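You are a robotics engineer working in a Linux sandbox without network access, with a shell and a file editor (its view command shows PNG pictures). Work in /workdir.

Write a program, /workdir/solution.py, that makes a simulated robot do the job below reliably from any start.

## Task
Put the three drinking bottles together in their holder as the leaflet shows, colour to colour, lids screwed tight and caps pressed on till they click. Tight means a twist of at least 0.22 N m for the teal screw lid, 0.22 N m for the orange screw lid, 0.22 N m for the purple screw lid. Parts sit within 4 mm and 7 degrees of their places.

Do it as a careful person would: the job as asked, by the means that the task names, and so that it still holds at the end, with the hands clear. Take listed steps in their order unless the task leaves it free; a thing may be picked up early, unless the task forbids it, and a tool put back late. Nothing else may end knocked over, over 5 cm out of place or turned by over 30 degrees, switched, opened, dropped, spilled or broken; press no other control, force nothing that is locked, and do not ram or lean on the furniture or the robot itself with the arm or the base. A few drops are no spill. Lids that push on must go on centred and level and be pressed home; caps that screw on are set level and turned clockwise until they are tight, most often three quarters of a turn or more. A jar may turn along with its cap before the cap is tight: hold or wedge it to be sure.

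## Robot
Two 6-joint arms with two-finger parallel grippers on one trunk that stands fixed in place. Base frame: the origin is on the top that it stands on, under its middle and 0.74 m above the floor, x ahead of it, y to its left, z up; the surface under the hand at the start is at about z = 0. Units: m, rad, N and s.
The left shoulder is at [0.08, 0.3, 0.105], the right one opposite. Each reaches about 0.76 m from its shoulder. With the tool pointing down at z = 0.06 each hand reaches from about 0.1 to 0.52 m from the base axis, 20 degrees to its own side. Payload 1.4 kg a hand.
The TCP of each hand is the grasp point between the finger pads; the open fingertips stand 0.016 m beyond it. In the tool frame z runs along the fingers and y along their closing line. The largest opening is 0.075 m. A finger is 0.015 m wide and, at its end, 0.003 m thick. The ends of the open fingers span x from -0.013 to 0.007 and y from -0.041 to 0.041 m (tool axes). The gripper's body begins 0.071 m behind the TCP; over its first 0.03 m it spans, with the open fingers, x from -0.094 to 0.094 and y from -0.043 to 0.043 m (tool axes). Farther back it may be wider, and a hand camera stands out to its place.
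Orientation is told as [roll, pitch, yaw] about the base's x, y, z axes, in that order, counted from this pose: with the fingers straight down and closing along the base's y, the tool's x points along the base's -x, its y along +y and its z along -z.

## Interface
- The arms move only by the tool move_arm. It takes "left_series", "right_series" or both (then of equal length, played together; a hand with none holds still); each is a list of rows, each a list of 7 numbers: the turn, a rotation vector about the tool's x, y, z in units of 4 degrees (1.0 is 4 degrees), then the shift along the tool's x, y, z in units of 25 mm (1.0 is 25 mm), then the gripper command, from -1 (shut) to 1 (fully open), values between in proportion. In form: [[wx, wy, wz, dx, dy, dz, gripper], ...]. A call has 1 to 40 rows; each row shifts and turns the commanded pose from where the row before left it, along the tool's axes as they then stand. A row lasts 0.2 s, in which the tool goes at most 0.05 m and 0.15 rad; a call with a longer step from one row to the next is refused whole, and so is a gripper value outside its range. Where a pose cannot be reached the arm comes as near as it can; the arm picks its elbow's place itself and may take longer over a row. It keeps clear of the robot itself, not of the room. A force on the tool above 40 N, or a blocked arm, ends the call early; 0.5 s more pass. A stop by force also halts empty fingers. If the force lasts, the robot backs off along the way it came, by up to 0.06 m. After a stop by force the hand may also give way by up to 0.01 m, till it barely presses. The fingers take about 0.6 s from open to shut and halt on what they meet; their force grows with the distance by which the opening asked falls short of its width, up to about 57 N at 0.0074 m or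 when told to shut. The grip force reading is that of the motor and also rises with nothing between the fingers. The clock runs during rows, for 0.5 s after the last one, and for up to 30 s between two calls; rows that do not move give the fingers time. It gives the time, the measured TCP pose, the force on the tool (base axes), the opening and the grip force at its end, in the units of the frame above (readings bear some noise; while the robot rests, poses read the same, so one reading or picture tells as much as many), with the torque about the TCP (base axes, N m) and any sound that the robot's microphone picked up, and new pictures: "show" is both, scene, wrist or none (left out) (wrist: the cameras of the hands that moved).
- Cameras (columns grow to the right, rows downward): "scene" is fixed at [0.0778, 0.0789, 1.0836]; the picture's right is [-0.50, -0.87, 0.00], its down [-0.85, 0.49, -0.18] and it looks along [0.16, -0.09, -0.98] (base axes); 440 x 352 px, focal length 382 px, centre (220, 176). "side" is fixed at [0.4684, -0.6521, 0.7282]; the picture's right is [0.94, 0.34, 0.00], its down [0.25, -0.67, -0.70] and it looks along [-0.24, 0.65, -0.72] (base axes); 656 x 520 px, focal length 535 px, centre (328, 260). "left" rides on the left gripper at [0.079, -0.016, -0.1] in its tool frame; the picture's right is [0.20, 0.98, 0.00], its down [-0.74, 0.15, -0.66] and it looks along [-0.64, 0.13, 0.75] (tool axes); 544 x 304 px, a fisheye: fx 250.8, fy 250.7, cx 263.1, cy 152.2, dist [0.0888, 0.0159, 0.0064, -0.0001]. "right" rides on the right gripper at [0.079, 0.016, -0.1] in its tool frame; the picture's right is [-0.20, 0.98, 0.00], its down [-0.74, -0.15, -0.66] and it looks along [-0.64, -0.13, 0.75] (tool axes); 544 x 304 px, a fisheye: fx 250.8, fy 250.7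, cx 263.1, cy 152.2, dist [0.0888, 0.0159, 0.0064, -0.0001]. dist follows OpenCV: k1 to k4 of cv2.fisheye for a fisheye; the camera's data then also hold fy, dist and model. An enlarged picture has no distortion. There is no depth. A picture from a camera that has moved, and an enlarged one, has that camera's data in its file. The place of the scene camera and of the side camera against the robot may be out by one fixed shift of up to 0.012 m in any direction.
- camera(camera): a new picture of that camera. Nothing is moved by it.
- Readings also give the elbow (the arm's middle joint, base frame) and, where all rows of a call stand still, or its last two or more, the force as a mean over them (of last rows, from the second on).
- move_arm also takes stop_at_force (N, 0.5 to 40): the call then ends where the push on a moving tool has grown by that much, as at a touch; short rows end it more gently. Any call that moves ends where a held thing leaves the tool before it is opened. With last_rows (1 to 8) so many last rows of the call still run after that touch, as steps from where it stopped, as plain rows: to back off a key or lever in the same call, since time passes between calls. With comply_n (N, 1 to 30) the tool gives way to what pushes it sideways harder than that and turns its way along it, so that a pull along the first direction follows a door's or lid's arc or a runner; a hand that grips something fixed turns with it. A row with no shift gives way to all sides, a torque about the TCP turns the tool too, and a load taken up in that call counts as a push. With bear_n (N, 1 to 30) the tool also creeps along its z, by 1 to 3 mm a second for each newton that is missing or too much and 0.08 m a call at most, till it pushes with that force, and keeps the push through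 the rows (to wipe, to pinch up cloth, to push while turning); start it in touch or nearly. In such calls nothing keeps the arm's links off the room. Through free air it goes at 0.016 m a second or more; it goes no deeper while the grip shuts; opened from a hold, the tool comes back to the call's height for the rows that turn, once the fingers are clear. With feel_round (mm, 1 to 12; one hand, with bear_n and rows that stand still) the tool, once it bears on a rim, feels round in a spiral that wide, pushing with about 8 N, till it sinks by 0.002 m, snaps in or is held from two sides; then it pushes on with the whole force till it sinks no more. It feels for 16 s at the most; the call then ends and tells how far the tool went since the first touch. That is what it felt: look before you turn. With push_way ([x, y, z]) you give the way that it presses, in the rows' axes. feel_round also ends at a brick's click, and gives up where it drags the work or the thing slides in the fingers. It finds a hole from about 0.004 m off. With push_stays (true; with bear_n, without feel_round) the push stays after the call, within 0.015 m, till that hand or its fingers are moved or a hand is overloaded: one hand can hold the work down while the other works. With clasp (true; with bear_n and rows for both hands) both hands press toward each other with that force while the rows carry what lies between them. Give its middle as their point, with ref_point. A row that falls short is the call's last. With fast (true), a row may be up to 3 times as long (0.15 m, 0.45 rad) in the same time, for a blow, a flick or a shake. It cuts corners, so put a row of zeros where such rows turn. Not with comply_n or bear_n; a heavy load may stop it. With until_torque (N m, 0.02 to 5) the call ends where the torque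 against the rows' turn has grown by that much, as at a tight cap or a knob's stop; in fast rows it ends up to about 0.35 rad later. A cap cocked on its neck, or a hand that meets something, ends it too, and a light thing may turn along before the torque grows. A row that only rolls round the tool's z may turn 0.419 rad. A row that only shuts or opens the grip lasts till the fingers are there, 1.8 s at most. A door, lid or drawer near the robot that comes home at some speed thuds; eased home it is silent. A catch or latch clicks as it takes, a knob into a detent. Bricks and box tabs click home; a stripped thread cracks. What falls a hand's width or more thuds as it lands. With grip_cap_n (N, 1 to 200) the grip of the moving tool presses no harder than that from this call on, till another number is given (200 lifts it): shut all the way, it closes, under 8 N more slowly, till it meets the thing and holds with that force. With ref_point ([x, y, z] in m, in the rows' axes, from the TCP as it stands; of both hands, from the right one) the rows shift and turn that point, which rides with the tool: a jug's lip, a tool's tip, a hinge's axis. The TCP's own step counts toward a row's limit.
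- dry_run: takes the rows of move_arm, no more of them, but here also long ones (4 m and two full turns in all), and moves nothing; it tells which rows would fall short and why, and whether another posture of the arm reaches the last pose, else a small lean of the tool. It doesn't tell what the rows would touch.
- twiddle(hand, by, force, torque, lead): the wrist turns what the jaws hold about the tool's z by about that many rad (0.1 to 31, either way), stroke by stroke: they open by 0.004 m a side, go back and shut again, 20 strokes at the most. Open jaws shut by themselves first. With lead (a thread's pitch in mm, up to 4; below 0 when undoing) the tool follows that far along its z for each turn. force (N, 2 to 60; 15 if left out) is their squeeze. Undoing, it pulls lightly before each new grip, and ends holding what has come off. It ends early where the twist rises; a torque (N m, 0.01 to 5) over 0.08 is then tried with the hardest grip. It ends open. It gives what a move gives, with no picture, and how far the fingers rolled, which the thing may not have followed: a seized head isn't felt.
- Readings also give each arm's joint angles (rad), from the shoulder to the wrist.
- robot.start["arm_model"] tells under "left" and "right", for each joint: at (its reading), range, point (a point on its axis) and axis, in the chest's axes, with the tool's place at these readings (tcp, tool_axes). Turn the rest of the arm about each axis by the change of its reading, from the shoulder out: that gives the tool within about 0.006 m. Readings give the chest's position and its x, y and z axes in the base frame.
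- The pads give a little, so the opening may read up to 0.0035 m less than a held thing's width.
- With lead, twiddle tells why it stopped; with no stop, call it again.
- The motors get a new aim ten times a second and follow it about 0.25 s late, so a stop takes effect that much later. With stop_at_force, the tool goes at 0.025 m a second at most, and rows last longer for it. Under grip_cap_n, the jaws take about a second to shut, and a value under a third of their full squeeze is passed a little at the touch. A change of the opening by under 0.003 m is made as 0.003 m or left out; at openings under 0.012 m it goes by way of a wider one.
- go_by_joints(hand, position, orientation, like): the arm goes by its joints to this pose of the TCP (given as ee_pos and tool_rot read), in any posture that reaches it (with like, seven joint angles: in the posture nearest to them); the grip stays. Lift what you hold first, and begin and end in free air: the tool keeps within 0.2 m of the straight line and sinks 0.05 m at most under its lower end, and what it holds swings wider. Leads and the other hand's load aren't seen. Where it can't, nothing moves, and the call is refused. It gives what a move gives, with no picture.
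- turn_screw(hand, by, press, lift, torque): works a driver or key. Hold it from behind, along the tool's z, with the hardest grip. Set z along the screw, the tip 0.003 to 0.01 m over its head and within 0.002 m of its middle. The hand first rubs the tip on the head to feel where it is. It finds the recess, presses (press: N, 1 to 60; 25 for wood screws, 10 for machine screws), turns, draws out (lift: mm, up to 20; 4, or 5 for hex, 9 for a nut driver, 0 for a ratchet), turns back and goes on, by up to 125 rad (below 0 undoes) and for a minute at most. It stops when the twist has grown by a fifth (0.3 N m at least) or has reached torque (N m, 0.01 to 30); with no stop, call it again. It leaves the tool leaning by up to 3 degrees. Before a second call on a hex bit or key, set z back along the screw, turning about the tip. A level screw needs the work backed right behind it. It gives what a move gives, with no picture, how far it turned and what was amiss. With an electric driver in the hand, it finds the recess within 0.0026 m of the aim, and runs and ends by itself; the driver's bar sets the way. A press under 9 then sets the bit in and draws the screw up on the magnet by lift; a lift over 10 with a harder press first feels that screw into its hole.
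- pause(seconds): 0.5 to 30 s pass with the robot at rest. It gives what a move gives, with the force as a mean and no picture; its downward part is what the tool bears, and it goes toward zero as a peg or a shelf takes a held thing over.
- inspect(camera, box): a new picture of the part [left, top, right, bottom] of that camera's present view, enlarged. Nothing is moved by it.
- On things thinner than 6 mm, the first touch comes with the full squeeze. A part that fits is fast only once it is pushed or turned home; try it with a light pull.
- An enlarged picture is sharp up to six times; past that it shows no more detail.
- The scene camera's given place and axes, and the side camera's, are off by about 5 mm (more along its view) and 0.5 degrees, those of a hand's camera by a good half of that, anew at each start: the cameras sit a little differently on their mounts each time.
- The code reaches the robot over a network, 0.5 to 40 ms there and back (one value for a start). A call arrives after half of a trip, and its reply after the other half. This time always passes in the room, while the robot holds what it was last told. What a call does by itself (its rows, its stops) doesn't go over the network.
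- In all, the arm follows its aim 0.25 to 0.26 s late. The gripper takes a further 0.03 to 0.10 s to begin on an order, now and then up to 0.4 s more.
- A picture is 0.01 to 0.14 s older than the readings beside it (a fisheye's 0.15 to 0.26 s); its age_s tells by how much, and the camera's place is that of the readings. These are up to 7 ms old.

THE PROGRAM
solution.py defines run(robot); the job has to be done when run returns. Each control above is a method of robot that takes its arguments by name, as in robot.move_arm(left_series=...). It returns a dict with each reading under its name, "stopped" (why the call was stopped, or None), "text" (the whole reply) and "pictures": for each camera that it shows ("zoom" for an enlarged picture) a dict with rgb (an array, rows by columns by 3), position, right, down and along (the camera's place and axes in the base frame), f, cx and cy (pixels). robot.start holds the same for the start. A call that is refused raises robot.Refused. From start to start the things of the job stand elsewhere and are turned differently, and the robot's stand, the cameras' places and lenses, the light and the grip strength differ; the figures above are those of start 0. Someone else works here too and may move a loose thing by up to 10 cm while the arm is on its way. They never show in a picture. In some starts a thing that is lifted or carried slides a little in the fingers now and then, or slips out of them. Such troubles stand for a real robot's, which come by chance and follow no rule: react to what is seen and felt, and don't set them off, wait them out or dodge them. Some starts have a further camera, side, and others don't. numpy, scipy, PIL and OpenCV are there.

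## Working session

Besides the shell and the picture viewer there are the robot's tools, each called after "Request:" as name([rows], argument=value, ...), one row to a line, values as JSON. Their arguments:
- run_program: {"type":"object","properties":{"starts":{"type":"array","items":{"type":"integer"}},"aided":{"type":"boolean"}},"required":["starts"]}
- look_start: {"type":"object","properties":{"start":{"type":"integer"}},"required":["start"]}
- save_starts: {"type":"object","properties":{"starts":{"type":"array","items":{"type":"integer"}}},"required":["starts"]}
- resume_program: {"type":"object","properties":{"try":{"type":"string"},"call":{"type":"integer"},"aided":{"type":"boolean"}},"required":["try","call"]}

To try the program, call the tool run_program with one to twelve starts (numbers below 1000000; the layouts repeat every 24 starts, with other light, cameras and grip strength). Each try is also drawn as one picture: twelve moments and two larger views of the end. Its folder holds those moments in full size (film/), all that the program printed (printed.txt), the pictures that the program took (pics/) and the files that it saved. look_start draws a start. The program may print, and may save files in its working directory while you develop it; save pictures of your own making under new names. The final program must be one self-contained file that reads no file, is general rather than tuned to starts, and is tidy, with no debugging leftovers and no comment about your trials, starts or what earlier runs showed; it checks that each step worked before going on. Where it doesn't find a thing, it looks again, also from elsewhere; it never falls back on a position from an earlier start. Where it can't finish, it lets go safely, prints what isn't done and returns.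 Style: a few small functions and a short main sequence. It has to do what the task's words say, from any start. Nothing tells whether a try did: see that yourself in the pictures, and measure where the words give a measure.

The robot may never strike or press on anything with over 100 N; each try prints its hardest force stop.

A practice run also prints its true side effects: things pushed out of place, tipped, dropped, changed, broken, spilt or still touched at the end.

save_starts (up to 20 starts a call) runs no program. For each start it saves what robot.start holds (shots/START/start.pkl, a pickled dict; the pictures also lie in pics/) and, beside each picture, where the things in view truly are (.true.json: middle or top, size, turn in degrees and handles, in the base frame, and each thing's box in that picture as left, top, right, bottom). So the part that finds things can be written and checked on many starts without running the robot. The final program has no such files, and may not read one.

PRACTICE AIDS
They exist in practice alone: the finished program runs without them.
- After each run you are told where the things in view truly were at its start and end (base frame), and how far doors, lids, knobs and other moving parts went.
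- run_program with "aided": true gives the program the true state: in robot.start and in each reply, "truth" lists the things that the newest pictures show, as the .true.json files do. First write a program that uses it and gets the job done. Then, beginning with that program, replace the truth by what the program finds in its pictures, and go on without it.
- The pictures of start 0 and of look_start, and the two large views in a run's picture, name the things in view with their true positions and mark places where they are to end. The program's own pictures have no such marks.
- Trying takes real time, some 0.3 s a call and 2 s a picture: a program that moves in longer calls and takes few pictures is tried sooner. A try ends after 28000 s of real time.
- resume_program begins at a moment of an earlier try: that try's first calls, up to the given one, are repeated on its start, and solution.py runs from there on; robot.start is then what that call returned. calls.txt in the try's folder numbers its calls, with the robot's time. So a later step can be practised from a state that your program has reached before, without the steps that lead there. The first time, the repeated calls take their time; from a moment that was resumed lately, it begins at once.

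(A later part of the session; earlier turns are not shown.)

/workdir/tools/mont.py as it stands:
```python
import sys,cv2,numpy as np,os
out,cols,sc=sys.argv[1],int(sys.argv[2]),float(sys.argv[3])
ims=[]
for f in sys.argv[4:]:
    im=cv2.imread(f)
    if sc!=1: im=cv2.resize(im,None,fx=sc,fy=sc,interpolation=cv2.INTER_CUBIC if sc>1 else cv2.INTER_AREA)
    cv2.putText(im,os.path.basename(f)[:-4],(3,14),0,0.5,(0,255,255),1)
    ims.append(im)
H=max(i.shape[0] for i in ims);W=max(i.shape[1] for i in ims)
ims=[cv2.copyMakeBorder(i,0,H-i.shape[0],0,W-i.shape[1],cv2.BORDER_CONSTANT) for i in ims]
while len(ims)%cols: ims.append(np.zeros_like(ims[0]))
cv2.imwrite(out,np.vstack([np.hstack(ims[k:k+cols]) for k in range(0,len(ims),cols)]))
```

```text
truly, at the start (base frame, m): teal drinking bottle middle [0.383, 0.354, 0.065], turned 36.0 degrees; white fruit basket middle [0.275, 0.514, 0.037], turned -124.0 degrees; white straw middle [0.46, -0.152, 0.083], turned -90.0 degrees; orange drinking bottle middle [0.525, 0.138, 0.029], turned 174.0 degrees; white fruit basket middle [0.306, 0.348, 0.045], turned -90.0 degrees; white straw middle [0.46, -0.228, 0.083], turned -89.0 degrees; purple drinking bottle middle [0.424, 0.454, 0.065], turned 25.0 degrees; white fruit basket middle [0.248, 0.235, 0.045], turned 6.0 degrees; white straw middle [0.461, -0.304, 0.083], turned -91.0 degrees; teal screw lid middle [0.32, -0.268, 0.026], turned -49.0 degrees; teal dust cap middle [0.221, -0.337, 0.022], turned 103.0 degrees; orange screw lid middle [0.519, -0.288, 0.024], turned 161.0 degrees; orange dust cap middle [0.235, -0.211, 0.026], turned -172.0 degrees; purple screw lid middle [0.363, -0.165, 0.026], turned -59.0 degrees; purple dust cap middle [0.283, -0.154,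 0.026], turned -89.0 degrees; grey straw board middle [0.369, -0.229, 0.027], turned -89.0 degrees
truly, at the end (base frame, m): teal drinking bottle middle [0.351, 0.144, 0.065], turned 131.0 degrees; white fruit basket middle [0.351, 0.144, 0.097], turned -53.0 degrees; white straw middle [0.351, 0.058, 0.093], turned -50.0 degrees; orange drinking bottle middle [0.35, 0.059, 0.065], turned 117.0 degrees; white fruit basket middle [0.35, -0.027, 0.097], turned 51.0 degrees; white straw middle [0.35, -0.027, 0.093], turned -56.0 degrees; purple drinking bottle middle [0.35, -0.027, 0.065], turned -179.0 degrees; white fruit basket middle [0.351, 0.059, 0.097], turned 177.0 degrees; white straw middle [0.352, 0.145, 0.093], turned -12.0 degrees; teal screw lid middle [0.351, 0.144, 0.128], turned 156.0 degrees; teal dust cap middle [0.351, 0.144, 0.158], turned 159.0 degrees; orange screw lid middle [0.35, 0.059, 0.128], turned 32.0 degrees; orange dust cap middle [0.35, 0.059, 0.158], turned -168.0 degrees; purple screw lid middle [0.35, -0.027, 0.128], turned 170.0 degrees; purple dust cap middle [0.35, -0.027, 0.158], turned -78.0 degrees; yellow tube plug middle [0.197, -0.612, 0.008], turned -90.0 degrees
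Trouble: the orange lid does not go in.
Trouble: the right arm cannot follow a straight line.
All three bottles are put together.

start 27: the program ran to its end; ended at 1562 s after 1352 calls; force stops 0; side effects: none; picture: runs/025_start27/film.png
truly, at the start (base frame, m): teal drinking bottle middle [0.591, 0.435, 0.029], turned 90.0 degrees; white fruit basket middle [0.234, 0.398, 0.045], turned 4.0 degrees; white straw middle [0.472, -0.205, 0.083], turned -90.0 degrees; orange drinking bottle middle [0.39, 0.2, 0.065], turned -169.0 degrees; white fruit basket middle [0.234, 0.28, 0.045], turned 44.0 degrees; white straw middle [0.472, -0.281, 0.083], turned -90.0 degrees; purple drinking bottle middle [0.477, 0.289, 0.065], turned -154.0 degrees; white fruit basket middle [0.357, 0.363, 0.045], turned 19.0 degrees; white straw middle [0.473, -0.357, 0.083], turned -90.0 degrees; teal screw lid middle [0.4, -0.39, 0.026], turned -146.0 degrees; teal dust cap middle [0.152, -0.433, 0.018], turned 163.0 degrees; orange screw lid middle [0.385, -0.205, 0.026], turned -90.0 degrees; orange dust cap middle [0.259, -0.209, 0.026], turned -71.0 degrees; purple screw lid middle [0.385, -0.281, 0.026], turned -90.0 degrees; purple dust cap middle [0.292, -0.349, 0.026], turned 39.0 degrees; grey bottle board middle [0.368, 0.298, 0.025], turned -90.0 degrees
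truly, at the end (base frame, m): teal drinking bottle middle [0.349, 0.095, 0.065], turned -98.0 degrees; white fruit basket middle [0.349, 0.01, 0.097], turned 15.0 degrees; white straw middle [0.349, 0.094, 0.093], turned -86.0 degrees; orange drinking bottle middle [0.349, 0.01, 0.065], turned -71.0 degrees; white fruit basket middle [0.35, -0.077, 0.097], turned -135.0 degrees; white straw middle [0.351, -0.077, 0.093], turned -101.0 degrees; purple drinking bottle middle [0.35, -0.077, 0.065], turned 7.0 degrees; white fruit basket middle [0.349, 0.094, 0.097], turned 143.0 degrees; teal screw lid middle [0.349, 0.095, 0.128], turned 79.0 degrees; teal dust cap middle [0.349, 0.095, 0.158], turned -43.0 degrees; orange screw lid middle [0.349, 0.01, 0.128], turned 61.0 degrees; orange dust cap middle [0.349, 0.01, 0.158], turned -31.0 degrees; purple screw lid middle [0.35, -0.077, 0.128], turned 84.0 degrees; purple dust cap middle [0.35, -0.077, 0.158], turned 103.0 degrees; yellow tube plug middle [0.197, -0.662, 0.008], turned -90.0 degrees; yellow tube middle [0.085, -0.702, 0.004]
Trouble: the teal bottle does not go in.
Trouble: the teal bottle does not go in.
All three bottles are put together.

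start 32: the program ran to its end; ended at 1513 s after 1255 calls; force stops 0; side effects: none; picture: runs/025_start32/film.png
truly, at the start (base frame, m): teal drinking bottle middle [0.474, 0.299, 0.065], turned 81.0 degrees; white fruit basket middle [0.294, 0.455, 0.037], turned -177.0 degrees; white straw middle [0.46, -0.206, 0.083], turned -90.0 degrees; orange drinking bottle middle [0.381, 0.209, 0.065], turned -121.0 degrees; white fruit basket middle [0.188, 0.423, 0.037], turned -139.0 degrees; white straw middle [0.46, -0.282, 0.083], turned -90.0 degrees; purple drinking bottle middle [0.453, 0.406, 0.065], turned 83.0 degrees; white fruit basket middle [0.157, 0.141, 0.022], turned 99.0 degrees; white straw middle [0.46, -0.358, 0.083], turned -90.0 degrees; teal screw lid middle [0.386, -0.385, 0.026], turned 119.0 degrees; teal dust cap middle [0.177, -0.314, 0.018], turned -161.0 degrees; orange screw lid middle [0.411, -0.213, 0.026], turned -93.0 degrees; orange dust cap middle [0.259, -0.318, 0.026], turned -64.0 degrees; purple screw lid middle [0.373, -0.282, 0.026], turned -90.0 degrees; purple dust cap middle [0.161, -0.231, 0.018], turned -125.0 degrees; grey straw board middle [0.368, -0.282, 0.027], turned -90.0 degrees
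truly, at the end (base frame, m): teal drinking bottle middle [0.351, 0.093, 0.065], turned -95.0 degrees; white fruit basket middle [0.351, 0.092, 0.097], turned -47.0 degrees; white straw middle [0.351, 0.008, 0.093], turned -42.0 degrees; orange drinking bottle middle [0.351, 0.008, 0.065], turned 50.0 degrees; white fruit basket middle [0.351, -0.077, 0.097], turned -48.0 degrees; white straw middle [0.352, 0.093, 0.093], turned -87.0 degrees; purple drinking bottle middle [0.351, -0.078, 0.065], turned -127.0 degrees; white fruit basket middle [0.351, 0.008, 0.097], turned 56.0 degrees; white straw middle [0.351, -0.078, 0.093], turned -28.0 degrees; teal screw lid middle [0.351, 0.093, 0.128], turned 25.0 degrees; teal dust cap middle [0.351, 0.093, 0.158], turned -149.0 degrees; orange screw lid middle [0.351, 0.008, 0.128], turned 118.0 degrees; orange dust cap middle [0.351, 0.008, 0.158], turned 14.0 degrees; purple screw lid middle [0.351, -0.078, 0.128], turned 160.0 degrees; purple dust cap middle [0.351, -0.078, 0.158], turned 11.0 degrees; yellow tube plug middle [0.197, -0.662, 0.008], turned -90.0 degrees
Trouble: the orange bottle does not go in.
Trouble: the left arm cannot follow a straight line.
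Trouble: the fingers closed to 0 mm on the teal cap.
Trouble: the fingers closed to 0 mm on the teal cap.
Trouble: the teal cap or a thing beside it does not show where it was.
Trouble: the left arm was stopped on its way: None.
All three bottles are put together.

start 35: the program ran to its end; ended at 1608 s after 1346 calls; force stops 1, the hardest at 40 N; side effects: none; picture: runs/025_start35/film.png
truly, at the start (base frame, m): teal drinking bottle middle [0.372, 0.493, 0.065], turned -179.0 degrees; white fruit basket middle [0.219, 0.51, 0.037], turned 1.0 degrees; white straw middle [0.472, -0.089, 0.083], turned -92.0 degrees; orange drinking bottle middle [0.475, 0.311, 0.065], turned -26.0 degrees; white fruit basket middle [0.242, 0.388, 0.045], turned 122.0 degrees; white straw middle [0.47, -0.165, 0.083], turned -92.0 degrees; purple drinking bottle middle [0.587, 0.345, 0.028], turned 83.0 degrees; white fruit basket middle [0.358, 0.35, 0.045], turned 157.0 degrees; white straw middle [0.467, -0.241, 0.083], turned -90.0 degrees; teal screw lid middle [0.32, -0.246, 0.026], turned -86.0 degrees; teal dust cap middle [0.198, -0.281, 0.018], turned -86.0 degrees; orange screw lid middle [0.395, -0.276, 0.026], turned -5.0 degrees; orange dust cap middle [0.157, -0.212, 0.018], turned -127.0 degrees; purple screw lid middle [0.383, -0.162, 0.026], turned -92.0 degrees; purple dust cap middle [0.159, -0.11, 0.018], turned 36.0 degrees; grey straw board middle [0.378, -0.162, 0.027], turned -92.0 degrees
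truly, at the end (base frame, m): teal drinking bottle middle [0.352, 0.196, 0.065], turned -32.0 degrees; white fruit basket middle [0.356, 0.024, 0.097], turned 133.0 degrees; white straw middle [0.355, 0.109, 0.093], turned -108.0 degrees; orange drinking bottle middle [0.355, 0.11, 0.065], turned -113.0 degrees; white fruit basket middle [0.353, 0.196, 0.097], turned -26.0 degrees; white straw middle [0.353, 0.196, 0.093], turned -73.0 degrees; purple drinking bottle middle [0.355, 0.024, 0.065], turned 103.0 degrees; white fruit basket middle [0.355, 0.11, 0.097], turned 64.0 degrees; white straw middle [0.356, 0.024, 0.093], turned -85.0 degrees; teal screw lid middle [0.352, 0.196, 0.128], turned 169.0 degrees; teal dust cap middle [0.352, 0.196, 0.158], turned -10.0 degrees; orange screw lid middle [0.355, 0.11, 0.128], turned -23.0 degrees; orange dust cap middle [0.355, 0.11, 0.158], turned -4.0 degrees; purple screw lid middle [0.355, 0.024, 0.128], turned 170.0 degrees; purple dust cap middle [0.355, 0.024, 0.158], turned 77.0 degrees; yellow tube plug middle [0.197, -0.562, 0.008], turned -90.0 degrees
Trouble: the purple bottle met something: it fell short.
Trouble: the basket does not sit at its place.
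Trouble: the basket does not sit at its place.
Trouble: the stroke was stopped: stopped in row 14 (left hand): the force on the tool passed its limit at 40 N (the readings are from after the stop); the commanded pose is now the measured one.
Trouble: the left arm cannot follow a straight line.
All three bottles are put together.

start 38: the program ran to its end; ended at 1402 s after 1125 calls; force stops 0; side effects: none; picture: runs/025_start38/film.png
truly, at the start (base frame, m): teal drinking bottle middle [0.428, 0.398, 0.065], turned -90.0 degrees; white fruit basket middle [0.182, 0.509, 0.037], turned -168.0 degrees; white straw middle [0.46, -0.106, 0.083], turned -90.0 degrees; orange drinking bottle middle [0.501, 0.507, 0.065], turned -3.0 degrees; white fruit basket middle [0.247, 0.388, 0.045], turned -77.0 degrees; white straw middle [0.46, -0.182, 0.083], turned -90.0 degrees; purple drinking bottle middle [0.463, 0.587, 0.028], turned -105.0 degrees; white fruit basket middle [0.436, 0.301, 0.045], turned -56.0 degrees; white straw middle [0.461, -0.259, 0.083], turned -90.0 degrees; teal screw lid middle [0.375, -0.307, 0.024], turned 140.0 degrees; teal dust cap middle [0.129, -0.228, 0.018], turned -180.0 degrees; orange screw lid middle [0.373, -0.092, 0.026], turned -118.0 degrees; orange dust cap middle [0.147, -0.14, 0.018], turned 98.0 degrees; purple screw lid middle [0.344, -0.207, 0.026], turned -173.0 degrees; purple dust cap middle [0.272, -0.231, 0.026], turned 94.0 degrees; grey straw board middle [0.368, -0.182, 0.027], turned -90.0 degrees
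truly, at the end (base frame, m): teal drinking bottle middle [0.352, 0.194, 0.065], turned 85.0 degrees; white fruit basket middle [0.352, 0.194, 0.097], turned -52.0 degrees; white straw middle [0.351, 0.023, 0.093], turned -59.0 degrees; orange drinking bottle middle [0.351, 0.107, 0.065], turned 62.0 degrees; white fruit basket middle [0.351, 0.107, 0.097], turned 39.0 degrees; white straw middle [0.352, 0.194, 0.093], turned -86.0 degrees; purple drinking bottle middle [0.351, 0.022, 0.065], turned 17.0 degrees; white fruit basket middle [0.351, 0.022, 0.097], turned 92.0 degrees; white straw middle [0.352, 0.108, 0.093], turned -19.0 degrees; teal screw lid middle [0.352, 0.194, 0.128], turned 103.0 degrees; teal dust cap middle [0.352, 0.194, 0.158], turned -56.0 degrees; orange screw lid middle [0.351, 0.107, 0.128], turned 28.0 degrees; orange dust cap middle [0.351, 0.107, 0.158], turned -175.0 degrees; purple screw lid middle [0.351, 0.022, 0.128], turned 48.0 degrees; purple dust cap middle [0.351, 0.022, 0.158], turned 144.0 degrees; yellow tube plug middle [0.197, -0.562, 0.008], turned -90.0 degrees
Trouble: the orange bottle does not go in.
Trouble: the purple bottle or a thing beside it does not show where it was.
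All three bottles are put together.

start 16: the program crashed; ended at 632 s after 592 calls; force stops 0; side effects: drink bottle teal is still touched; drink basket purple is still touched; picture: runs/025_start16/film.png
truly, at the start (base frame, m): teal drinking bottle middle [0.382, 0.502, 0.065], turned 2.0 degrees; white fruit basket middle [0.169, 0.456, 0.037], turned 72.0 degrees; white straw middle [0.47, 0.01, 0.083], turned -88.0 degrees; orange drinking bottle middle [0.483, 0.401, 0.065], turned -23.0 degrees; white fruit basket middle [0.189, 0.611, 0.037], turned 82.0 degrees; white straw middle [0.473, -0.066, 0.083], turned -88.0 degrees; purple drinking bottle middle [0.401, 0.69, 0.029], turned -4.0 degrees; white fruit basket middle [0.595, 0.542, 0.021], turned -93.0 degrees; white straw middle [0.475, -0.142, 0.083], turned -88.0 degrees; teal screw lid middle [0.405, -0.175, 0.026], turned -78.0 degrees; teal dust cap middle [0.173, -0.044, 0.018], turned -60.0 degrees; orange screw lid middle [0.407, 0.014, 0.026], turned 174.0 degrees; orange dust cap middle [0.113, -0.141, 0.018], turned 24.0 degrees; purple screw lid middle [0.386, -0.069, 0.026], turned -88.0 degrees; purple dust cap middle [0.27, -0.094, 0.026], turned -68.0 degrees; grey bottle board middle [0.368, 0.498, 0.025], turned -90.0 degrees
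truly, at the end (base frame, m): teal drinking bottle middle [0.118, 0.455, 0.257], turned 30.0 degrees; white fruit basket middle [0.351, 0.122, 0.097], turned -36.0 degrees; white straw middle [0.47, 0.01, 0.083], turned -88.0 degrees; orange drinking bottle middle [0.352, 0.207, 0.065], turned -72.0 degrees; white fruit basket middle [0.351, 0.207, 0.097], turned 38.0 degrees; white straw middle [0.473, -0.065, 0.083], turned -88.0 degrees; purple drinking bottle middle [0.351, 0.122, 0.065], turned -89.0 degrees; white fruit basket middle [0.124, 0.457, 0.289], turned 26.0 degrees; white straw middle [0.476, -0.141, 0.083], turned -88.0 degrees; teal screw lid middle [0.405, -0.175, 0.026], turned -78.0 degrees; teal dust cap middle [0.173, -0.044, 0.018], turned -60.0 degrees; orange screw lid middle [0.407, 0.014, 0.026], turned 174.0 degrees; orange dust cap middle [0.113, -0.141, 0.018], turned 24.0 degrees; purple screw lid middle [0.405, -0.048, 0.026], turned -119.0 degrees; purple dust cap middle [0.271, -0.094, 0.026], turned -68.0 degrees; yellow tube middle [0.085, -0.502, 0.004]
Trouble: the basket does not sit at its place.
Trouble: the basket does not sit at its place.
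Trouble: the basket does not show in the fingers.
Trouble: the basket does not show in the fingers.
Trouble: the basket met something: it fell short.
Trouble: the basket does not show in the fingers.
Trouble: the basket does not show in the fingers.
Trouble: the basket met something: it fell short.
Trouble: the left arm was stopped on its way: None.
Traceback (most recent call last):
  File "solution.py", line 1687, in attempt
    action(world, *arguments)
    ~~~~~~^^^^^^^^^^^^^^^^^^^
  File "solution.py", line 1675, in advance
    survey(world)
    ~~~~~~^^^^^^^
  File "solution.py", line 1177, in survey
    park(world, *world.arms)
    ~~~~^^^^^^^^^^^^^^^^^^^^
  File "solution.py", line 1135, in park
    travel(world, arm, arm.parked)
    ~~~~~~^^^^^^^^^^^^^^^^^^^^^^^^
  File "solution.py", line 1032, in travel
    raise Trouble(f"the {arm.name} arm was stopped on its way: {arm.reply['stopped']}")
<run_path>.Trouble: the left arm was stopped on its way: None

During handling of the above exception, another exception occurred:

Traceback (most recent call last):
  File "solution.py", line 1798, in run
    assemble(world)
    ~~~~~~~~^^^^^^^
  File "solution.py", line 1717, in assemble
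    attempt(world, advance, kind, [place for place in places if place.is_open()])
    ~~~~~~~^^^^^^^^^^^^^^^^^^^^^^^^^^^^^^^^^^^^^^^^^^^^^^^^^^^^^^^^^^^^^^^^^^^^^^
  File "solution.py", line 1691, in attempt
    note("TROUBLE", trouble)
    ~~~~^^^^^^^^^^^^^^^^^^^^
  File "solution.py", line 1734, in note
    if ROBOT.troubles > MAX_TROUBLES: print(*a, file=LOG, flush=True); raise SystemError('too many troubles')
                                                                       ^^^^^^^^^^^^^^^^^^^^^^^^^^^^^^^^^^^^^^
SystemError: too many troubles

start 42: the program crashed; ended at 1001 s after 993 calls; force stops 0; side effects: drink basket orange is still touched; picture: runs/025_start42/film.png
truly, at the start (base frame, m): teal drinking bottle middle [0.395, 0.379, 0.065], turned -8.0 degrees; white fruit basket middle [0.27, 0.528, 0.037], turned -36.0 degrees; white straw middle [0.46, -0.152, 0.083], turned -89.0 degrees; orange drinking bottle middle [0.484, 0.25, 0.065], turned -156.0 degrees; white fruit basket middle [0.232, 0.309, 0.045], turned -133.0 degrees; white straw middle [0.461, -0.228, 0.083], turned -89.0 degrees; purple drinking bottle middle [0.404, 0.552, 0.029], turned -171.0 degrees; white fruit basket middle [0.335, 0.236, 0.045], turned 169.0 degrees; white straw middle [0.462, -0.305, 0.083], turned -91.0 degrees; teal screw lid middle [0.354, -0.316, 0.026], turned 112.0 degrees; teal dust cap middle [0.298, -0.241, 0.026], turned -171.0 degrees; orange screw lid middle [0.405, -0.147, 0.026], turned 81.0 degrees; orange dust cap middle [0.231, -0.391, 0.018], turned -15.0 degrees; purple screw lid middle [0.374, -0.229, 0.026], turned -89.0 degrees; purple dust cap middle [0.185, -0.167, 0.018], turned -95.0 degrees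; grey bottle board middle [0.368, 0.348, 0.025], turned -90.0 degrees
truly, at the end (base frame, m): teal drinking bottle middle [0.35, 0.144, 0.065], turned -57.0 degrees; white fruit basket middle [0.35, 0.143, 0.097], turned -116.0 degrees; white straw middle [0.46, -0.152, 0.083], turned -89.0 degrees; orange drinking bottle middle [0.377, 0.04, 0.064], turned -145.0 degrees; white fruit basket middle [0.353, 0.036, 0.175], turned -157.0 degrees; white straw middle [0.461, -0.228, 0.083], turned -89.0 degrees; purple drinking bottle middle [0.35, -0.028, 0.065], turned 88.0 degrees; white fruit basket middle [0.351, -0.03, 0.097], turned 119.0 degrees; white straw middle [0.461, -0.304, 0.083], turned -91.0 degrees; teal screw lid middle [0.354, -0.316, 0.026], turned 112.0 degrees; teal dust cap middle [0.298, -0.241, 0.026], turned -171.0 degrees; orange screw lid middle [0.405, -0.147, 0.026], turned 81.0 degrees; orange dust cap middle [0.231, -0.391, 0.018], turned -15.0 degrees; purple screw lid middle [0.374, -0.229, 0.026], turned -89.0 degrees; purple dust cap middle [0.185, -0.167, 0.018], turned -95.0 degrees; wooden bottle holder middle [0.34, 0.057, 0.017], turned -90.0 degrees
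Trouble: the basket does not sit at its place.
Trouble: the basket does not go in.
Trouble: the orange bottle does not show where it was.
Trouble: the basket does not go in.
Trouble: the orange bottle does not show where it was.
Trouble: the basket met something: it fell short.
Trouble: the basket met something: it fell short.
Trouble: the basket does not go in.
Trouble: the orange bottle does not show where it was.
Traceback (most recent call last):
  File "solution.py", line 1687, in attempt
    action(world, *arguments)
    ~~~~~~^^^^^^^^^^^^^^^^^^^
  File "solution.py", line 1681, in advance
    deliver(world, next((arm for arm in world.arms if arm.load), None) or fetch(world, kind, places), places)
    ~~~~~~~^^^^^^^^^^^^^^^^^^^^^^^^^^^^^^^^^^^^^^^^^^^^^^^^^^^^^^^^^^^^^^^^^^^^^^^^^^^^^^^^^^^^^^^^^^^^^^^^^^
  File "solution.py", line 1665, in deliver
    insert(world, arm, place)
    ~~~~~~^^^^^^^^^^^^^^^^^^^
  File "solution.py", line 1477, in insert
    raise Trouble(f"the {seat.name} does not show where it was")
<run_path>.Trouble: the orange bottle does not show where it was

During handling of the above exception, another exception occurred:

Traceback (most recent call last):
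  File "solution.py", line 1798, in run
    assemble(world)
    ~~~~~~~~^^^^^^^
  File "solution.py", line 1717, in assemble
    attempt(world, advance, kind, [place for place in places if place.is_open()])
    ~~~~~~~^^^^^^^^^^^^^^^^^^^^^^^^^^^^^^^^^^^^^^^^^^^^^^^^^^^^^^^^^^^^^^^^^^^^^^
  File "solution.py", line 1691, in attempt
    note("TROUBLE", trouble)
    ~~~~^^^^^^^^^^^^^^^^^^^^
  File "solution.py", line 1734, in note
    if ROBOT.troubles > MAX_TROUBLES: print(*a, file=LOG, flush=True); raise SystemError('too many troubles')
                                                                       ^^^^^^^^^^^^^^^^^^^^^^^^^^^^^^^^^^^^^^
SystemError: too many troubles

start 30: the program crashed; ended at 941 s after 725 calls; force stops 0; side effects: drink basket orange is still touched; picture: runs/025_start30/film.png
truly, at the start (base frame, m): teal drinking bottle middle [0.499, 0.262, 0.065], turned -54.0 degrees; white fruit basket middle [0.261, 0.268, 0.045], turned -114.0 degrees; white straw middle [0.46, -0.306, 0.083], turned -90.0 degrees; orange drinking bottle middle [0.481, 0.101, 0.065], turned -142.0 degrees; white fruit basket middle [0.191, 0.18, 0.037], turned 79.0 degrees; white straw middle [0.46, -0.382, 0.083], turned -90.0 degrees; purple drinking bottle middle [0.384, 0.296, 0.065], turned 161.0 degrees; white fruit basket middle [0.351, 0.118, 0.045], turned -71.0 degrees; white straw middle [0.46, -0.458, 0.083], turned -90.0 degrees; teal screw lid middle [0.373, -0.458, 0.026], turned -90.0 degrees; teal dust cap middle [0.166, -0.381, 0.018], turned 70.0 degrees; orange screw lid middle [0.246, -0.273, 0.024], turned -161.0 degrees; orange dust cap middle [0.155, -0.515, 0.018], turned 167.0 degrees; purple screw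 lid middle [0.373, -0.382, 0.026], turned -90.0 degrees; purple dust cap middle [0.245, -0.439, 0.026], turned -119.0 degrees; grey bottle board middle [0.368, 0.198, 0.025], turned -90.0 degrees
truly, at the end (base frame, m): teal drinking bottle middle [0.22, -0.151, 0.029], turned -107.0 degrees; white fruit basket middle [0.391, -0.255, 0.097], turned -169.0 degrees; white straw middle [0.473, -0.357, 0.083], turned -97.0 degrees; orange drinking bottle middle [0.413, -0.171, 0.065], turned -179.0 degrees; white fruit basket middle [0.416, -0.076, 0.196], turned -15.0 degrees; white straw middle [0.465, -0.432, 0.083], turned -97.0 degrees; purple drinking bottle middle [0.391, -0.254, 0.065], turned 86.0 degrees; white fruit basket middle [0.413, -0.17, 0.097], turned -54.0 degrees; white straw middle [0.456, -0.508, 0.083], turned -96.0 degrees; teal screw lid middle [0.37, -0.498, 0.026], turned -96.0 degrees; teal dust cap middle [0.166, -0.381, 0.018], turned 70.0 degrees; orange screw lid middle [0.248, -0.277, 0.022], turned -163.0 degrees; orange dust cap middle [0.155, -0.515, 0.018], turned 167.0 degrees; purple screw lid middle [0.378, -0.422, 0.026], turned -96.0 degrees; purple dust cap middle [0.245, -0.465, 0.026], turned -126.0 degrees; wooden bottle holder middle [0.403, -0.168, 0.017], turned -104.0 degrees
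Trouble: the teal bottle does not go in.
Trouble: the basket does not sit at its place.
Trouble: the teal bottle does not show where it was.
Trouble: the basket does not go in.
Trouble: the basket met something: it fell short.
Trouble: the right arm was stopped on its way: None.
Trouble: the teal bottle does not show where it was.
Trouble: the teal bottle does not show where it was.
Trouble: the teal bottle does not show where it was.
Traceback (most recent call last):
  File "solution.py", line 1687, in attempt
    action(world, *arguments)
    ~~~~~~^^^^^^^^^^^^^^^^^^^
  File "solution.py", line 1681, in advance
    deliver(world, next((arm for arm in world.arms if arm.load), None) or fetch(world, kind, places), places)
    ~~~~~~~^^^^^^^^^^^^^^^^^^^^^^^^^^^^^^^^^^^^^^^^^^^^^^^^^^^^^^^^^^^^^^^^^^^^^^^^^^^^^^^^^^^^^^^^^^^^^^^^^^
  File "solution.py", line 1665, in deliver
    insert(world, arm, place)
    ~~~~~~^^^^^^^^^^^^^^^^^^^
  File "solution.py", line 1477, in insert
    raise Trouble(f"the {seat.name} does not show where it was")
<run_path>.Trouble: the teal bottle does not show where it was

During handling of the above exception, another exception occurred:

Traceback (most recent call last):
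  File "solution.py", line 1798, in run
    assemble(world)
    ~~~~~~~~^^^^^^^
  File "solution.py", line 1717, in assemble
    attempt(world, advance, kind, [place for place in places if place.is_open()])
    ~~~~~~~^^^^^^^^^^^^^^^^^^^^^^^^^^^^^^^^^^^^^^^^^^^^^^^^^^^^^^^^^^^^^^^^^^^^^^
  File "solution.py", line 1691, in attempt
    note("TROUBLE", trouble)
    ~~~~^^^^^^^^^^^^^^^^^^^^
  File "solution.py", line 1734, in note
    if ROBOT.troubles > MAX_TROUBLES: print(*a, file=LOG, flush=True); raise SystemError('too many troubles')
                                                                       ^^^^^^^^^^^^^^^^^^^^^^^^^^^^^^^^^^^^^^
SystemError: too many troubles

start 36: the program crashed; ended at 2252 s after 1014 calls; force stops 0; side effects: none; picture: runs/025_start36/film.png
truly, at the start (base frame, m): teal drinking bottle middle [0.428, 0.198, 0.065], turned -90.0 degrees; white fruit basket middle [0.175, 0.176, 0.037], turned 90.0 degrees; white straw middle [0.472, -0.308, 0.083], turned -91.0 degrees; orange drinking bottle middle [0.483, 0.124, 0.065], turned 86.0 degrees; white fruit basket middle [0.262, 0.285, 0.045], turned 81.0 degrees; white straw middle [0.47, -0.384, 0.083], turned -91.0 degrees; purple drinking bottle middle [0.381, 0.297, 0.065], turned 81.0 degrees; white fruit basket middle [0.505, 0.276, 0.045], turned 22.0 degrees; white straw middle [0.469, -0.46, 0.083], turned -91.0 degrees; teal screw lid middle [0.484, -0.255, 0.023], turned -99.0 degrees; teal dust cap middle [0.292, -0.457, 0.026], turned -91.0 degrees; orange screw lid middle [0.327, -0.3, 0.026], turned 8.0 degrees; orange dust cap middle [0.149, -0.44, 0.018], turned 71.0 degrees; purple screw lid middle [0.362, -0.386, 0.026], turned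 4.0 degrees; purple dust cap middle [0.232, -0.361, 0.024], turned -122.0 degrees; grey bottle board middle [0.368, 0.198, 0.025], turned -90.0 degrees
truly, at the end (base frame, m): teal drinking bottle middle [0.35, -0.007, 0.065], turned -124.0 degrees; white fruit basket middle [0.512, -0.082, 0.026], turned -122.0 degrees; white straw middle [0.472, -0.308, 0.083], turned -91.0 degrees; orange drinking bottle middle [0.483, -0.064, 0.029], turned -122.0 degrees; white fruit basket middle [0.509, -0.169, 0.028], turned 129.0 degrees; white straw middle [0.47, -0.384, 0.083], turned -91.0 degrees; purple drinking bottle middle [0.476, -0.192, 0.029], turned 125.0 degrees; white fruit basket middle [0.351, -0.007, 0.097], turned -22.0 degrees; white straw middle [0.469, -0.46, 0.083], turned -91.0 degrees; teal screw lid middle [0.485, -0.256, 0.024], turned -99.0 degrees; teal dust cap middle [0.292, -0.457, 0.026], turned -91.0 degrees; orange screw lid middle [0.327, -0.3, 0.026], turned 8.0 degrees; orange dust cap middle [0.149, -0.44, 0.018], turned 71.0 degrees; purple screw lid middle [0.362, -0.386, 0.026], turned 4.0 degrees; purple dust cap middle [0.232, -0.361, 0.024], turned -122.0 degrees; grey straw board middle [0.378, -0.383, 0.027], turned -91.0 degrees
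Trouble: the basket does not sit at its place.
Trouble: the basket does not sit at its place.
Trouble: the basket does not sit at its place.
Trouble: the basket does not sit at its place.
Trouble: the basket does not sit at its place.
Trouble: no basket is to be seen and reached.
Trouble: no basket is to be seen and reached.
Trouble: no basket is to be seen and reached.
Trouble: no basket is to be seen and reached.
Traceback (most recent call last):
  File "solution.py", line 1687, in attempt
    action(world, *arguments)
    ~~~~~~^^^^^^^^^^^^^^^^^^^
  File "solution.py", line 1681, in advance
    deliver(world, next((arm for arm in world.arms if arm.load), None) or fetch(world, kind, places), places)
                                                                          ~~~~~^^^^^^^^^^^^^^^^^^^^^
  File "solution.py", line 1645, in fetch
    take, part = plan_fetch(world, kind, places)
                 ~~~~~~~~~~^^^^^^^^^^^^^^^^^^^^^
  File "solution.py", line 1639, in plan_fetch
    raise Trouble(f"no {kind} is to be seen and reached")
<run_path>.Trouble: no basket is to be seen and reached

During handling of the above exception, another exception occurred:

Traceback (most recent call last):
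  File "solution.py", line 1798, in run
    assemble(world)
    ~~~~~~~~^^^^^^^
  File "solution.py", line 1717, in assemble
    attempt(world, advance, kind, [place for place in places if place.is_open()])
    ~~~~~~~^^^^^^^^^^^^^^^^^^^^^^^^^^^^^^^^^^^^^^^^^^^^^^^^^^^^^^^^^^^^^^^^^^^^^^
  File "solution.py", line 1691, in attempt
    note("TROUBLE", trouble)
    ~~~~^^^^^^^^^^^^^^^^^^^^
  File "solution.py", line 1734, in note
    if ROBOT.troubles > MAX_TROUBLES: print(*a, file=LOG, flush=True); raise SystemError('too many troubles')
                                                                       ^^^^^^^^^^^^^^^^^^^^^^^^^^^^^^^^^^^^^^
SystemError: too many troubles
```

```bash
cd /workdir; for s in 13 35 16 42 30 36; do echo == $s; grep -h "confirm basket" runs/025_start$s/notes.txt | cut -c1-260; done; for s in 4 31 26 27 32 38; do echo == $s; grep -h "confirm basket" runs/025_start$s/notes.txt | cut -c1-70; done
```

```text
== 13
[251] confirm basket True [1.1855 0.3387 0.446 ] [('white fruit basket', [0.234, 0.358, 0.045], 118.0, 0), ('white fruit basket', [0.23, 0.439, 0.045], -88.0, 0), ('white fruit basket', [0.349, 0.195, 0.097], 59.0, 0)]
[299] confirm basket True [ 1.4821 -8.7753  0.6515] [('white fruit basket', [0.35, 0.107, 0.097], 93.0, 0), ('white fruit basket', [0.23, 0.439, 0.045], -88.0, 0), ('white fruit basket', [0.349, 0.195, 0.097], 59.0, 0)]
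[345] confirm basket True [3.318  9.751  0.3803] [('white fruit basket', [0.35, 0.107, 0.097], 93.0, 0), ('white fruit basket', [0.35, 0.021, 0.097], 165.0, 0), ('white fruit basket', [0.349, 0.195, 0.097], 59.0, 0)]
[394] confirm basket True [3.023  9.4788 0.5352] [('white fruit basket', [0.35, 0.107, 0.097], 93.0, 0), ('white fruit basket', [0.35, 0.021, 0.097], 154.0, 0), ('white fruit basket', [0.349, 0.195, 0.097], 59.0, 0)]
[444] confirm basket True [2.995  9.9739 0.3942] [('white fruit basket', [0.35, 0.107, 0.097], 93.0, 0), ('white fruit basket', [0.35, 0.021, 0.097], 151.0, 0), ('white fruit basket', [0.349, 0.195, 0.097], 59.0, 0)]
[503] confirm basket True [2.5655 9.1031 0.2924] [('white fruit basket', [0.35, 0.107, 0.097], 93.0, 0), ('white fruit basket', [0.35, 0.022, 0.097], 154.0, 0), ('white fruit basket', [0.349, 0.195, 0.097], 59.0, 0)]
[552] confirm basket True [0.832  1.1545 0.1471] [('white fruit basket', [0.35, 0.107, 0.097], 93.0, 0), ('white fruit basket', [0.349, 0.022, 0.097], 149.0, 0), ('white fruit basket', [0.349, 0.195, 0.097], 59.0, 0)]
== 35
[309] confirm basket True [2.1598 8.5431 0.3887] [('white fruit basket', [0.219, 0.51, 0.037], 1.0, 0), ('white fruit basket', [0.242, 0.388, 0.045], 122.0, 0), ('white fruit basket', [0.355, 0.109, 0.097], 118.0, 0)]
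[359] confirm basket True [3.4482 7.6526 2.2824] [('white fruit basket', [0.356, 0.025, 0.097], -108.0, 0), ('white fruit basket', [0.242, 0.388, 0.045], 122.0, 0), ('white fruit basket', [0.355, 0.109, 0.097], 118.0, 0)]
[420] confirm basket True [1.4774 1.129  0.1327] [('white fruit basket', [0.356, 0.025, 0.097], -108.0, 0), ('white fruit basket', [0.351, 0.196, 0.097], 119.0, 0), ('white fruit basket', [0.355, 0.109, 0.097], 118.0, 0)]
[474] confirm basket True [0.5334 0.9471 1.7183] [('white fruit basket', [0.356, 0.024, 0.097], -107.0, 0), ('white fruit basket', [0.351, 0.196, 0.097], 119.0, 0), ('white fruit basket', [0.355, 0.109, 0.097], 118.0, 0)]
[522] confirm basket True [1.4851 0.2227 0.0805] [('white fruit basket', [0.356, 0.024, 0.097], -107.0, 0), ('white fruit basket', [0.351, 0.196, 0.097], 119.0, 0), ('white fruit basket', [0.353, 0.109, 0.097], 123.0, 0)]
== 16
[277] confirm basket True [1.6009 8.4506 0.5115] [('white fruit basket', [0.169, 0.456, 0.037], 72.0, 0), ('white fruit basket', [0.35, 0.295, 0.097], 33.0, 0), ('white fruit basket', [0.595, 0.542, 0.021], -93.0, 86)]
[328] confirm basket True [0.9759 0.2827 0.094 ] [('white fruit basket', [0.35, 0.121, 0.097], -43.0, 0), ('white fruit basket', [0.35, 0.295, 0.097], 33.0, 0), ('white fruit basket', [0.595, 0.542, 0.021], -93.0, 86)]
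[378] confirm basket True [ 1.5057 -1.4446  0.7725] [('white fruit basket', [0.35, 0.121, 0.097], -43.0, 0), ('white fruit basket', [0.35, 0.207, 0.097], 38.0, 0), ('white fruit basket', [0.595, 0.542, 0.021], -93.0, 86)]
[473] confirm basket True [2.3367 7.898  0.582 ] [('white fruit basket', [0.35, 0.121, 0.097], -43.0, 0), ('white fruit basket', [0.35, 0.207, 0.097], 38.0, 0), ('white fruit basket', [0.351, 0.293, 0.097], -33.0, 0)]
== 42
[327] confirm basket True [0.7466 7.5715 0.9449] [('white fruit basket', [0.27, 0.528, 0.037], -36.0, 0), ('white fruit basket', [0.351, 0.057, 0.097], -153.0, 0), ('white fruit basket', [0.335, 0.236, 0.045], 169.0, 0)]
[379] confirm basket True [0.7548 0.4184 0.3265] [('white fruit basket', [0.35, 0.143, 0.097], -116.0, 0), ('white fruit basket', [0.351, 0.057, 0.097], -153.0, 0), ('white fruit basket', [0.335, 0.236, 0.045], 169.0, 0)]
[427] confirm basket True [1.4022 0.2838 0.2561] [('white fruit basket', [0.35, 0.143, 0.097], -116.0, 0), ('white fruit basket', [0.351, 0.057, 0.097], -153.0, 0), ('white fruit basket', [0.35, -0.029, 0.097], 129.0, 0)]
== 30
[303] confirm basket True [2.8001 7.8248 1.995 ] [('white fruit basket', [0.261, 0.268, 0.045], -114.0, 0), ('white fruit basket', [0.349, -0.006, 0.097], 52.0, 0), ('white fruit basket', [0.351, 0.118, 0.045], -71.0, 0)]
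[354] confirm basket True [1.4944 0.4528 0.2429] [('white fruit basket', [0.261, 0.268, 0.045], -114.0, 0), ('white fruit basket', [0.349, -0.006, 0.097], 52.0, 0), ('white fruit basket', [0.349, -0.092, 0.097], -88.0, 0)]
[402] confirm basket True [0.9066 0.4072 0.2935] [('white fruit basket', [0.349, -0.179, 0.097], -164.0, 0), ('white fruit basket', [0.349, -0.006, 0.097], 52.0, 0), ('white fruit basket', [0.349, -0.092, 0.097], -88.0, 0)]
== 36
[212] confirm basket True [0.9527 8.9677 0.6123] [('white fruit basket', [0.35, -0.092, 0.097], 40.0, 0), ('white fruit basket', [0.262, 0.285, 0.045], 81.0, 0), ('white fruit basket', [0.505, 0.276, 0.045], 22.0, 0)]
[263] confirm basket True [0.2845 7.0667 0.341 ] [('white fruit basket', [0.35, -0.092, 0.097], 40.0, 0), ('white fruit basket', [0.349, -0.179, 0.097], 40.0, 0), ('white fruit basket', [0.505, 0.276, 0.045], 22.0, 0)]
[313] confirm basket True [1.4938 7.0073 0.2739] [('white fruit basket', [0.35, -0.092, 0.097], 40.0, 0), ('white fruit basket', [0.349, -0.179, 0.097], 40.0, 0), ('white fruit basket', [0.35, -0.007, 0.097], -19.0, 0)]
[392] confirm basket False [ 0.     -0.      0.0001] [('white fruit basket', [0.512, -0.082, 0.026], -122.0, 87), ('white fruit basket', [0.349, -0.179, 0.097], 40.0, 0), ('white fruit basket', [0.35, -0.007, 0.097], -19.0, 0)]
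[518] confirm basket False [ 0.     -0.      0.0001] [('white fruit basket', [0.512, -0.082, 0.026], -122.0, 87), ('white fruit basket', [0.509, -0.169, 0.028], 129.0, 81), ('white fruit basket', [0.35, -0.007, 0.097], -19.0, 0)]
[645] confirm basket True [ 0.6088 -0.0858  0.173 ] [('white fruit basket', [0.512, -0.082, 0.026], -122.0, 87), ('white fruit basket', [0.509, -0.169, 0.028], 129.0, 81), ('white fruit basket', [0.351, -0.007, 0.097], -22.0, 0)]
== 4
[263] confirm basket True [0.9305 0.2868 0.2272] [('white fruit basket
[310] confirm basket True [1.0565 0.3926 0.103 ] [('white fruit basket
[366] confirm basket True [0.5736 0.9559 0.2395] [('white fruit basket
== 31
[232] confirm basket True [0.8021 0.1666 0.3605] [('white fruit basket
[307] confirm basket True [0.087  0.0459 0.2412] [('white fruit basket
[572] confirm basket True [0.433  1.5355 0.6861] [('white fruit basket
== 26
[244] confirm basket True [2.1681 0.1595 0.3535] [('white fruit basket
[293] confirm basket True [0.2841 0.3428 0.0845] [('white fruit basket
[341] confirm basket True [0.2016 0.1977 0.2775] [('white fruit basket
== 27
[584] confirm basket True [0.7189 0.1915 0.1669] [('white fruit basket
[631] confirm basket True [1.1829 0.1883 0.2724] [('white fruit basket
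[678] confirm basket True [0.9445 0.1578 0.2596] [('white fruit basket
== 32
[312] confirm basket True [0.5197 0.3711 0.0567] [('white fruit basket
[360] confirm basket True [0.9943 0.3063 0.1495] [('white fruit basket
[407] confirm basket True [0.5152 0.7082 0.1567] [('white fruit basket
== 38
[297] confirm basket True [0.9961 1.0148 0.2183] [('white fruit basket
[347] confirm basket True [ 0.7529 -0.1943  0.0837] [('white fruit bas
[394] confirm basket True [0.5638 0.5534 0.0591] [('white fruit basket
```

```bash
cd /workdir; for p in 13:345 35:309 16:277 42:327 30:303 36:212; do s=${p%:*}; n=${p#*:}; echo == $s; grep -B3 "^\[$n\] confirm" runs/025_start$s/notes.txt | cut -c1-150; done; python tools/mont.py view/m.png 4 0.8 runs/025_start13/ov/034[45].jpg runs/025_start35/ov/030[89].jpg runs/025_start16/ov/027[67].jpg runs/025_start36/ov/021[12].jpg
```

```text
== 13
[343]   move left 3 err [ 1.5 -1.   0.7] [-0.7 -0.6  0.2] F [-0.1, -1.9, -2.0] T [-0.01, -0.06, 0.04] w 0.0614  
[344]   see hand pB:58 K:68 oL:82 S:59
[345]   see scene H:66 pB:83 K:66 oL:86
[345] confirm basket True [3.318  9.751  0.3803] [('white fruit basket', [0.35, 0.107, 0.097], 93.0, 0), ('white fruit basket', [0.35, 0.021, 0.097], 
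== 35
[307]   move left 4 err [ 0.8 -1.  -2.2] [ 0.  -0.  -0.2] F [0.5, 1.0, -0.8] T [0.01, -0.05, -0.07] w 0.0618  
[308]   see hand oB:71 K:65
[309]   see scene H:67 tB:71 oB:78 pB:74 K:64
[309] confirm basket True [2.1598 8.5431 0.3887] [('white fruit basket', [0.219, 0.51, 0.037], 1.0, 0), ('white fruit basket', [0.242, 0.388, 0.045], 
== 16
[275]   move left 3 err [ 2.8 -0.4 -1.8] [ 0.6 -0.2  0.3] F [-0.8, 1.4, 0.1] T [0.0, -0.02, -0.04] w 0.0616  
[276]   see hand tB:67 K:59
[277]   see scene tB:none oB:56 K:64 U:42
[277] confirm basket True [1.6009 8.4506 0.5115] [('white fruit basket', [0.169, 0.456, 0.037], 72.0, 0), ('white fruit basket', [0.35, 0.295, 0.097],
== 42
[325]   move right 4 err [1.3 3.3 0.6] [ 0.2 -0.2 -0. ] F [0.3, 2.3, 1.7] T [0.06, 0.0, 0.0] w 0.0619  
[326]   see hand tB:58 oB:63 K:70
[327]   see scene H:69 tB:70 oB:88 pB:63 K:62
[327] confirm basket True [0.7466 7.5715 0.9449] [('white fruit basket', [0.27, 0.528, 0.037], -36.0, 0), ('white fruit basket', [0.351, 0.057, 0.097]
== 30
[301]   move right 4 err [1.7 1.7 2.9] [ 0.4 -0.4  0. ] F [0.6, 0.7, 0.4] T [0.02, 0.02, 0.01] w 0.0612  
[302]   see hand tB:56 K:62
[303]   see scene H:71 tB:66 oB:62 K:61
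[303] confirm basket True [2.8001 7.8248 1.995 ] [('white fruit basket', [0.261, 0.268, 0.045], -114.0, 0), ('white fruit basket', [0.349, -0.006, 0.0
== 36
[210]   move right 4 err [ 0.9  1.  -0.6] [ 0.2 -0.  -0.1] F [-0.1, 2.0, 0.0] T [0.08, -0.06, -0.09] w 0.0616  
[211]   see hand oB:68 K:68
[212]   see scene H:75 tB:55 oB:84 pB:53 K:67
[212] confirm basket True [0.9527 8.9677 0.6123] [('white fruit basket', [0.35, -0.092, 0.097], 40.0, 0), ('white fruit basket', [0.262, 0.285, 0.045]
```

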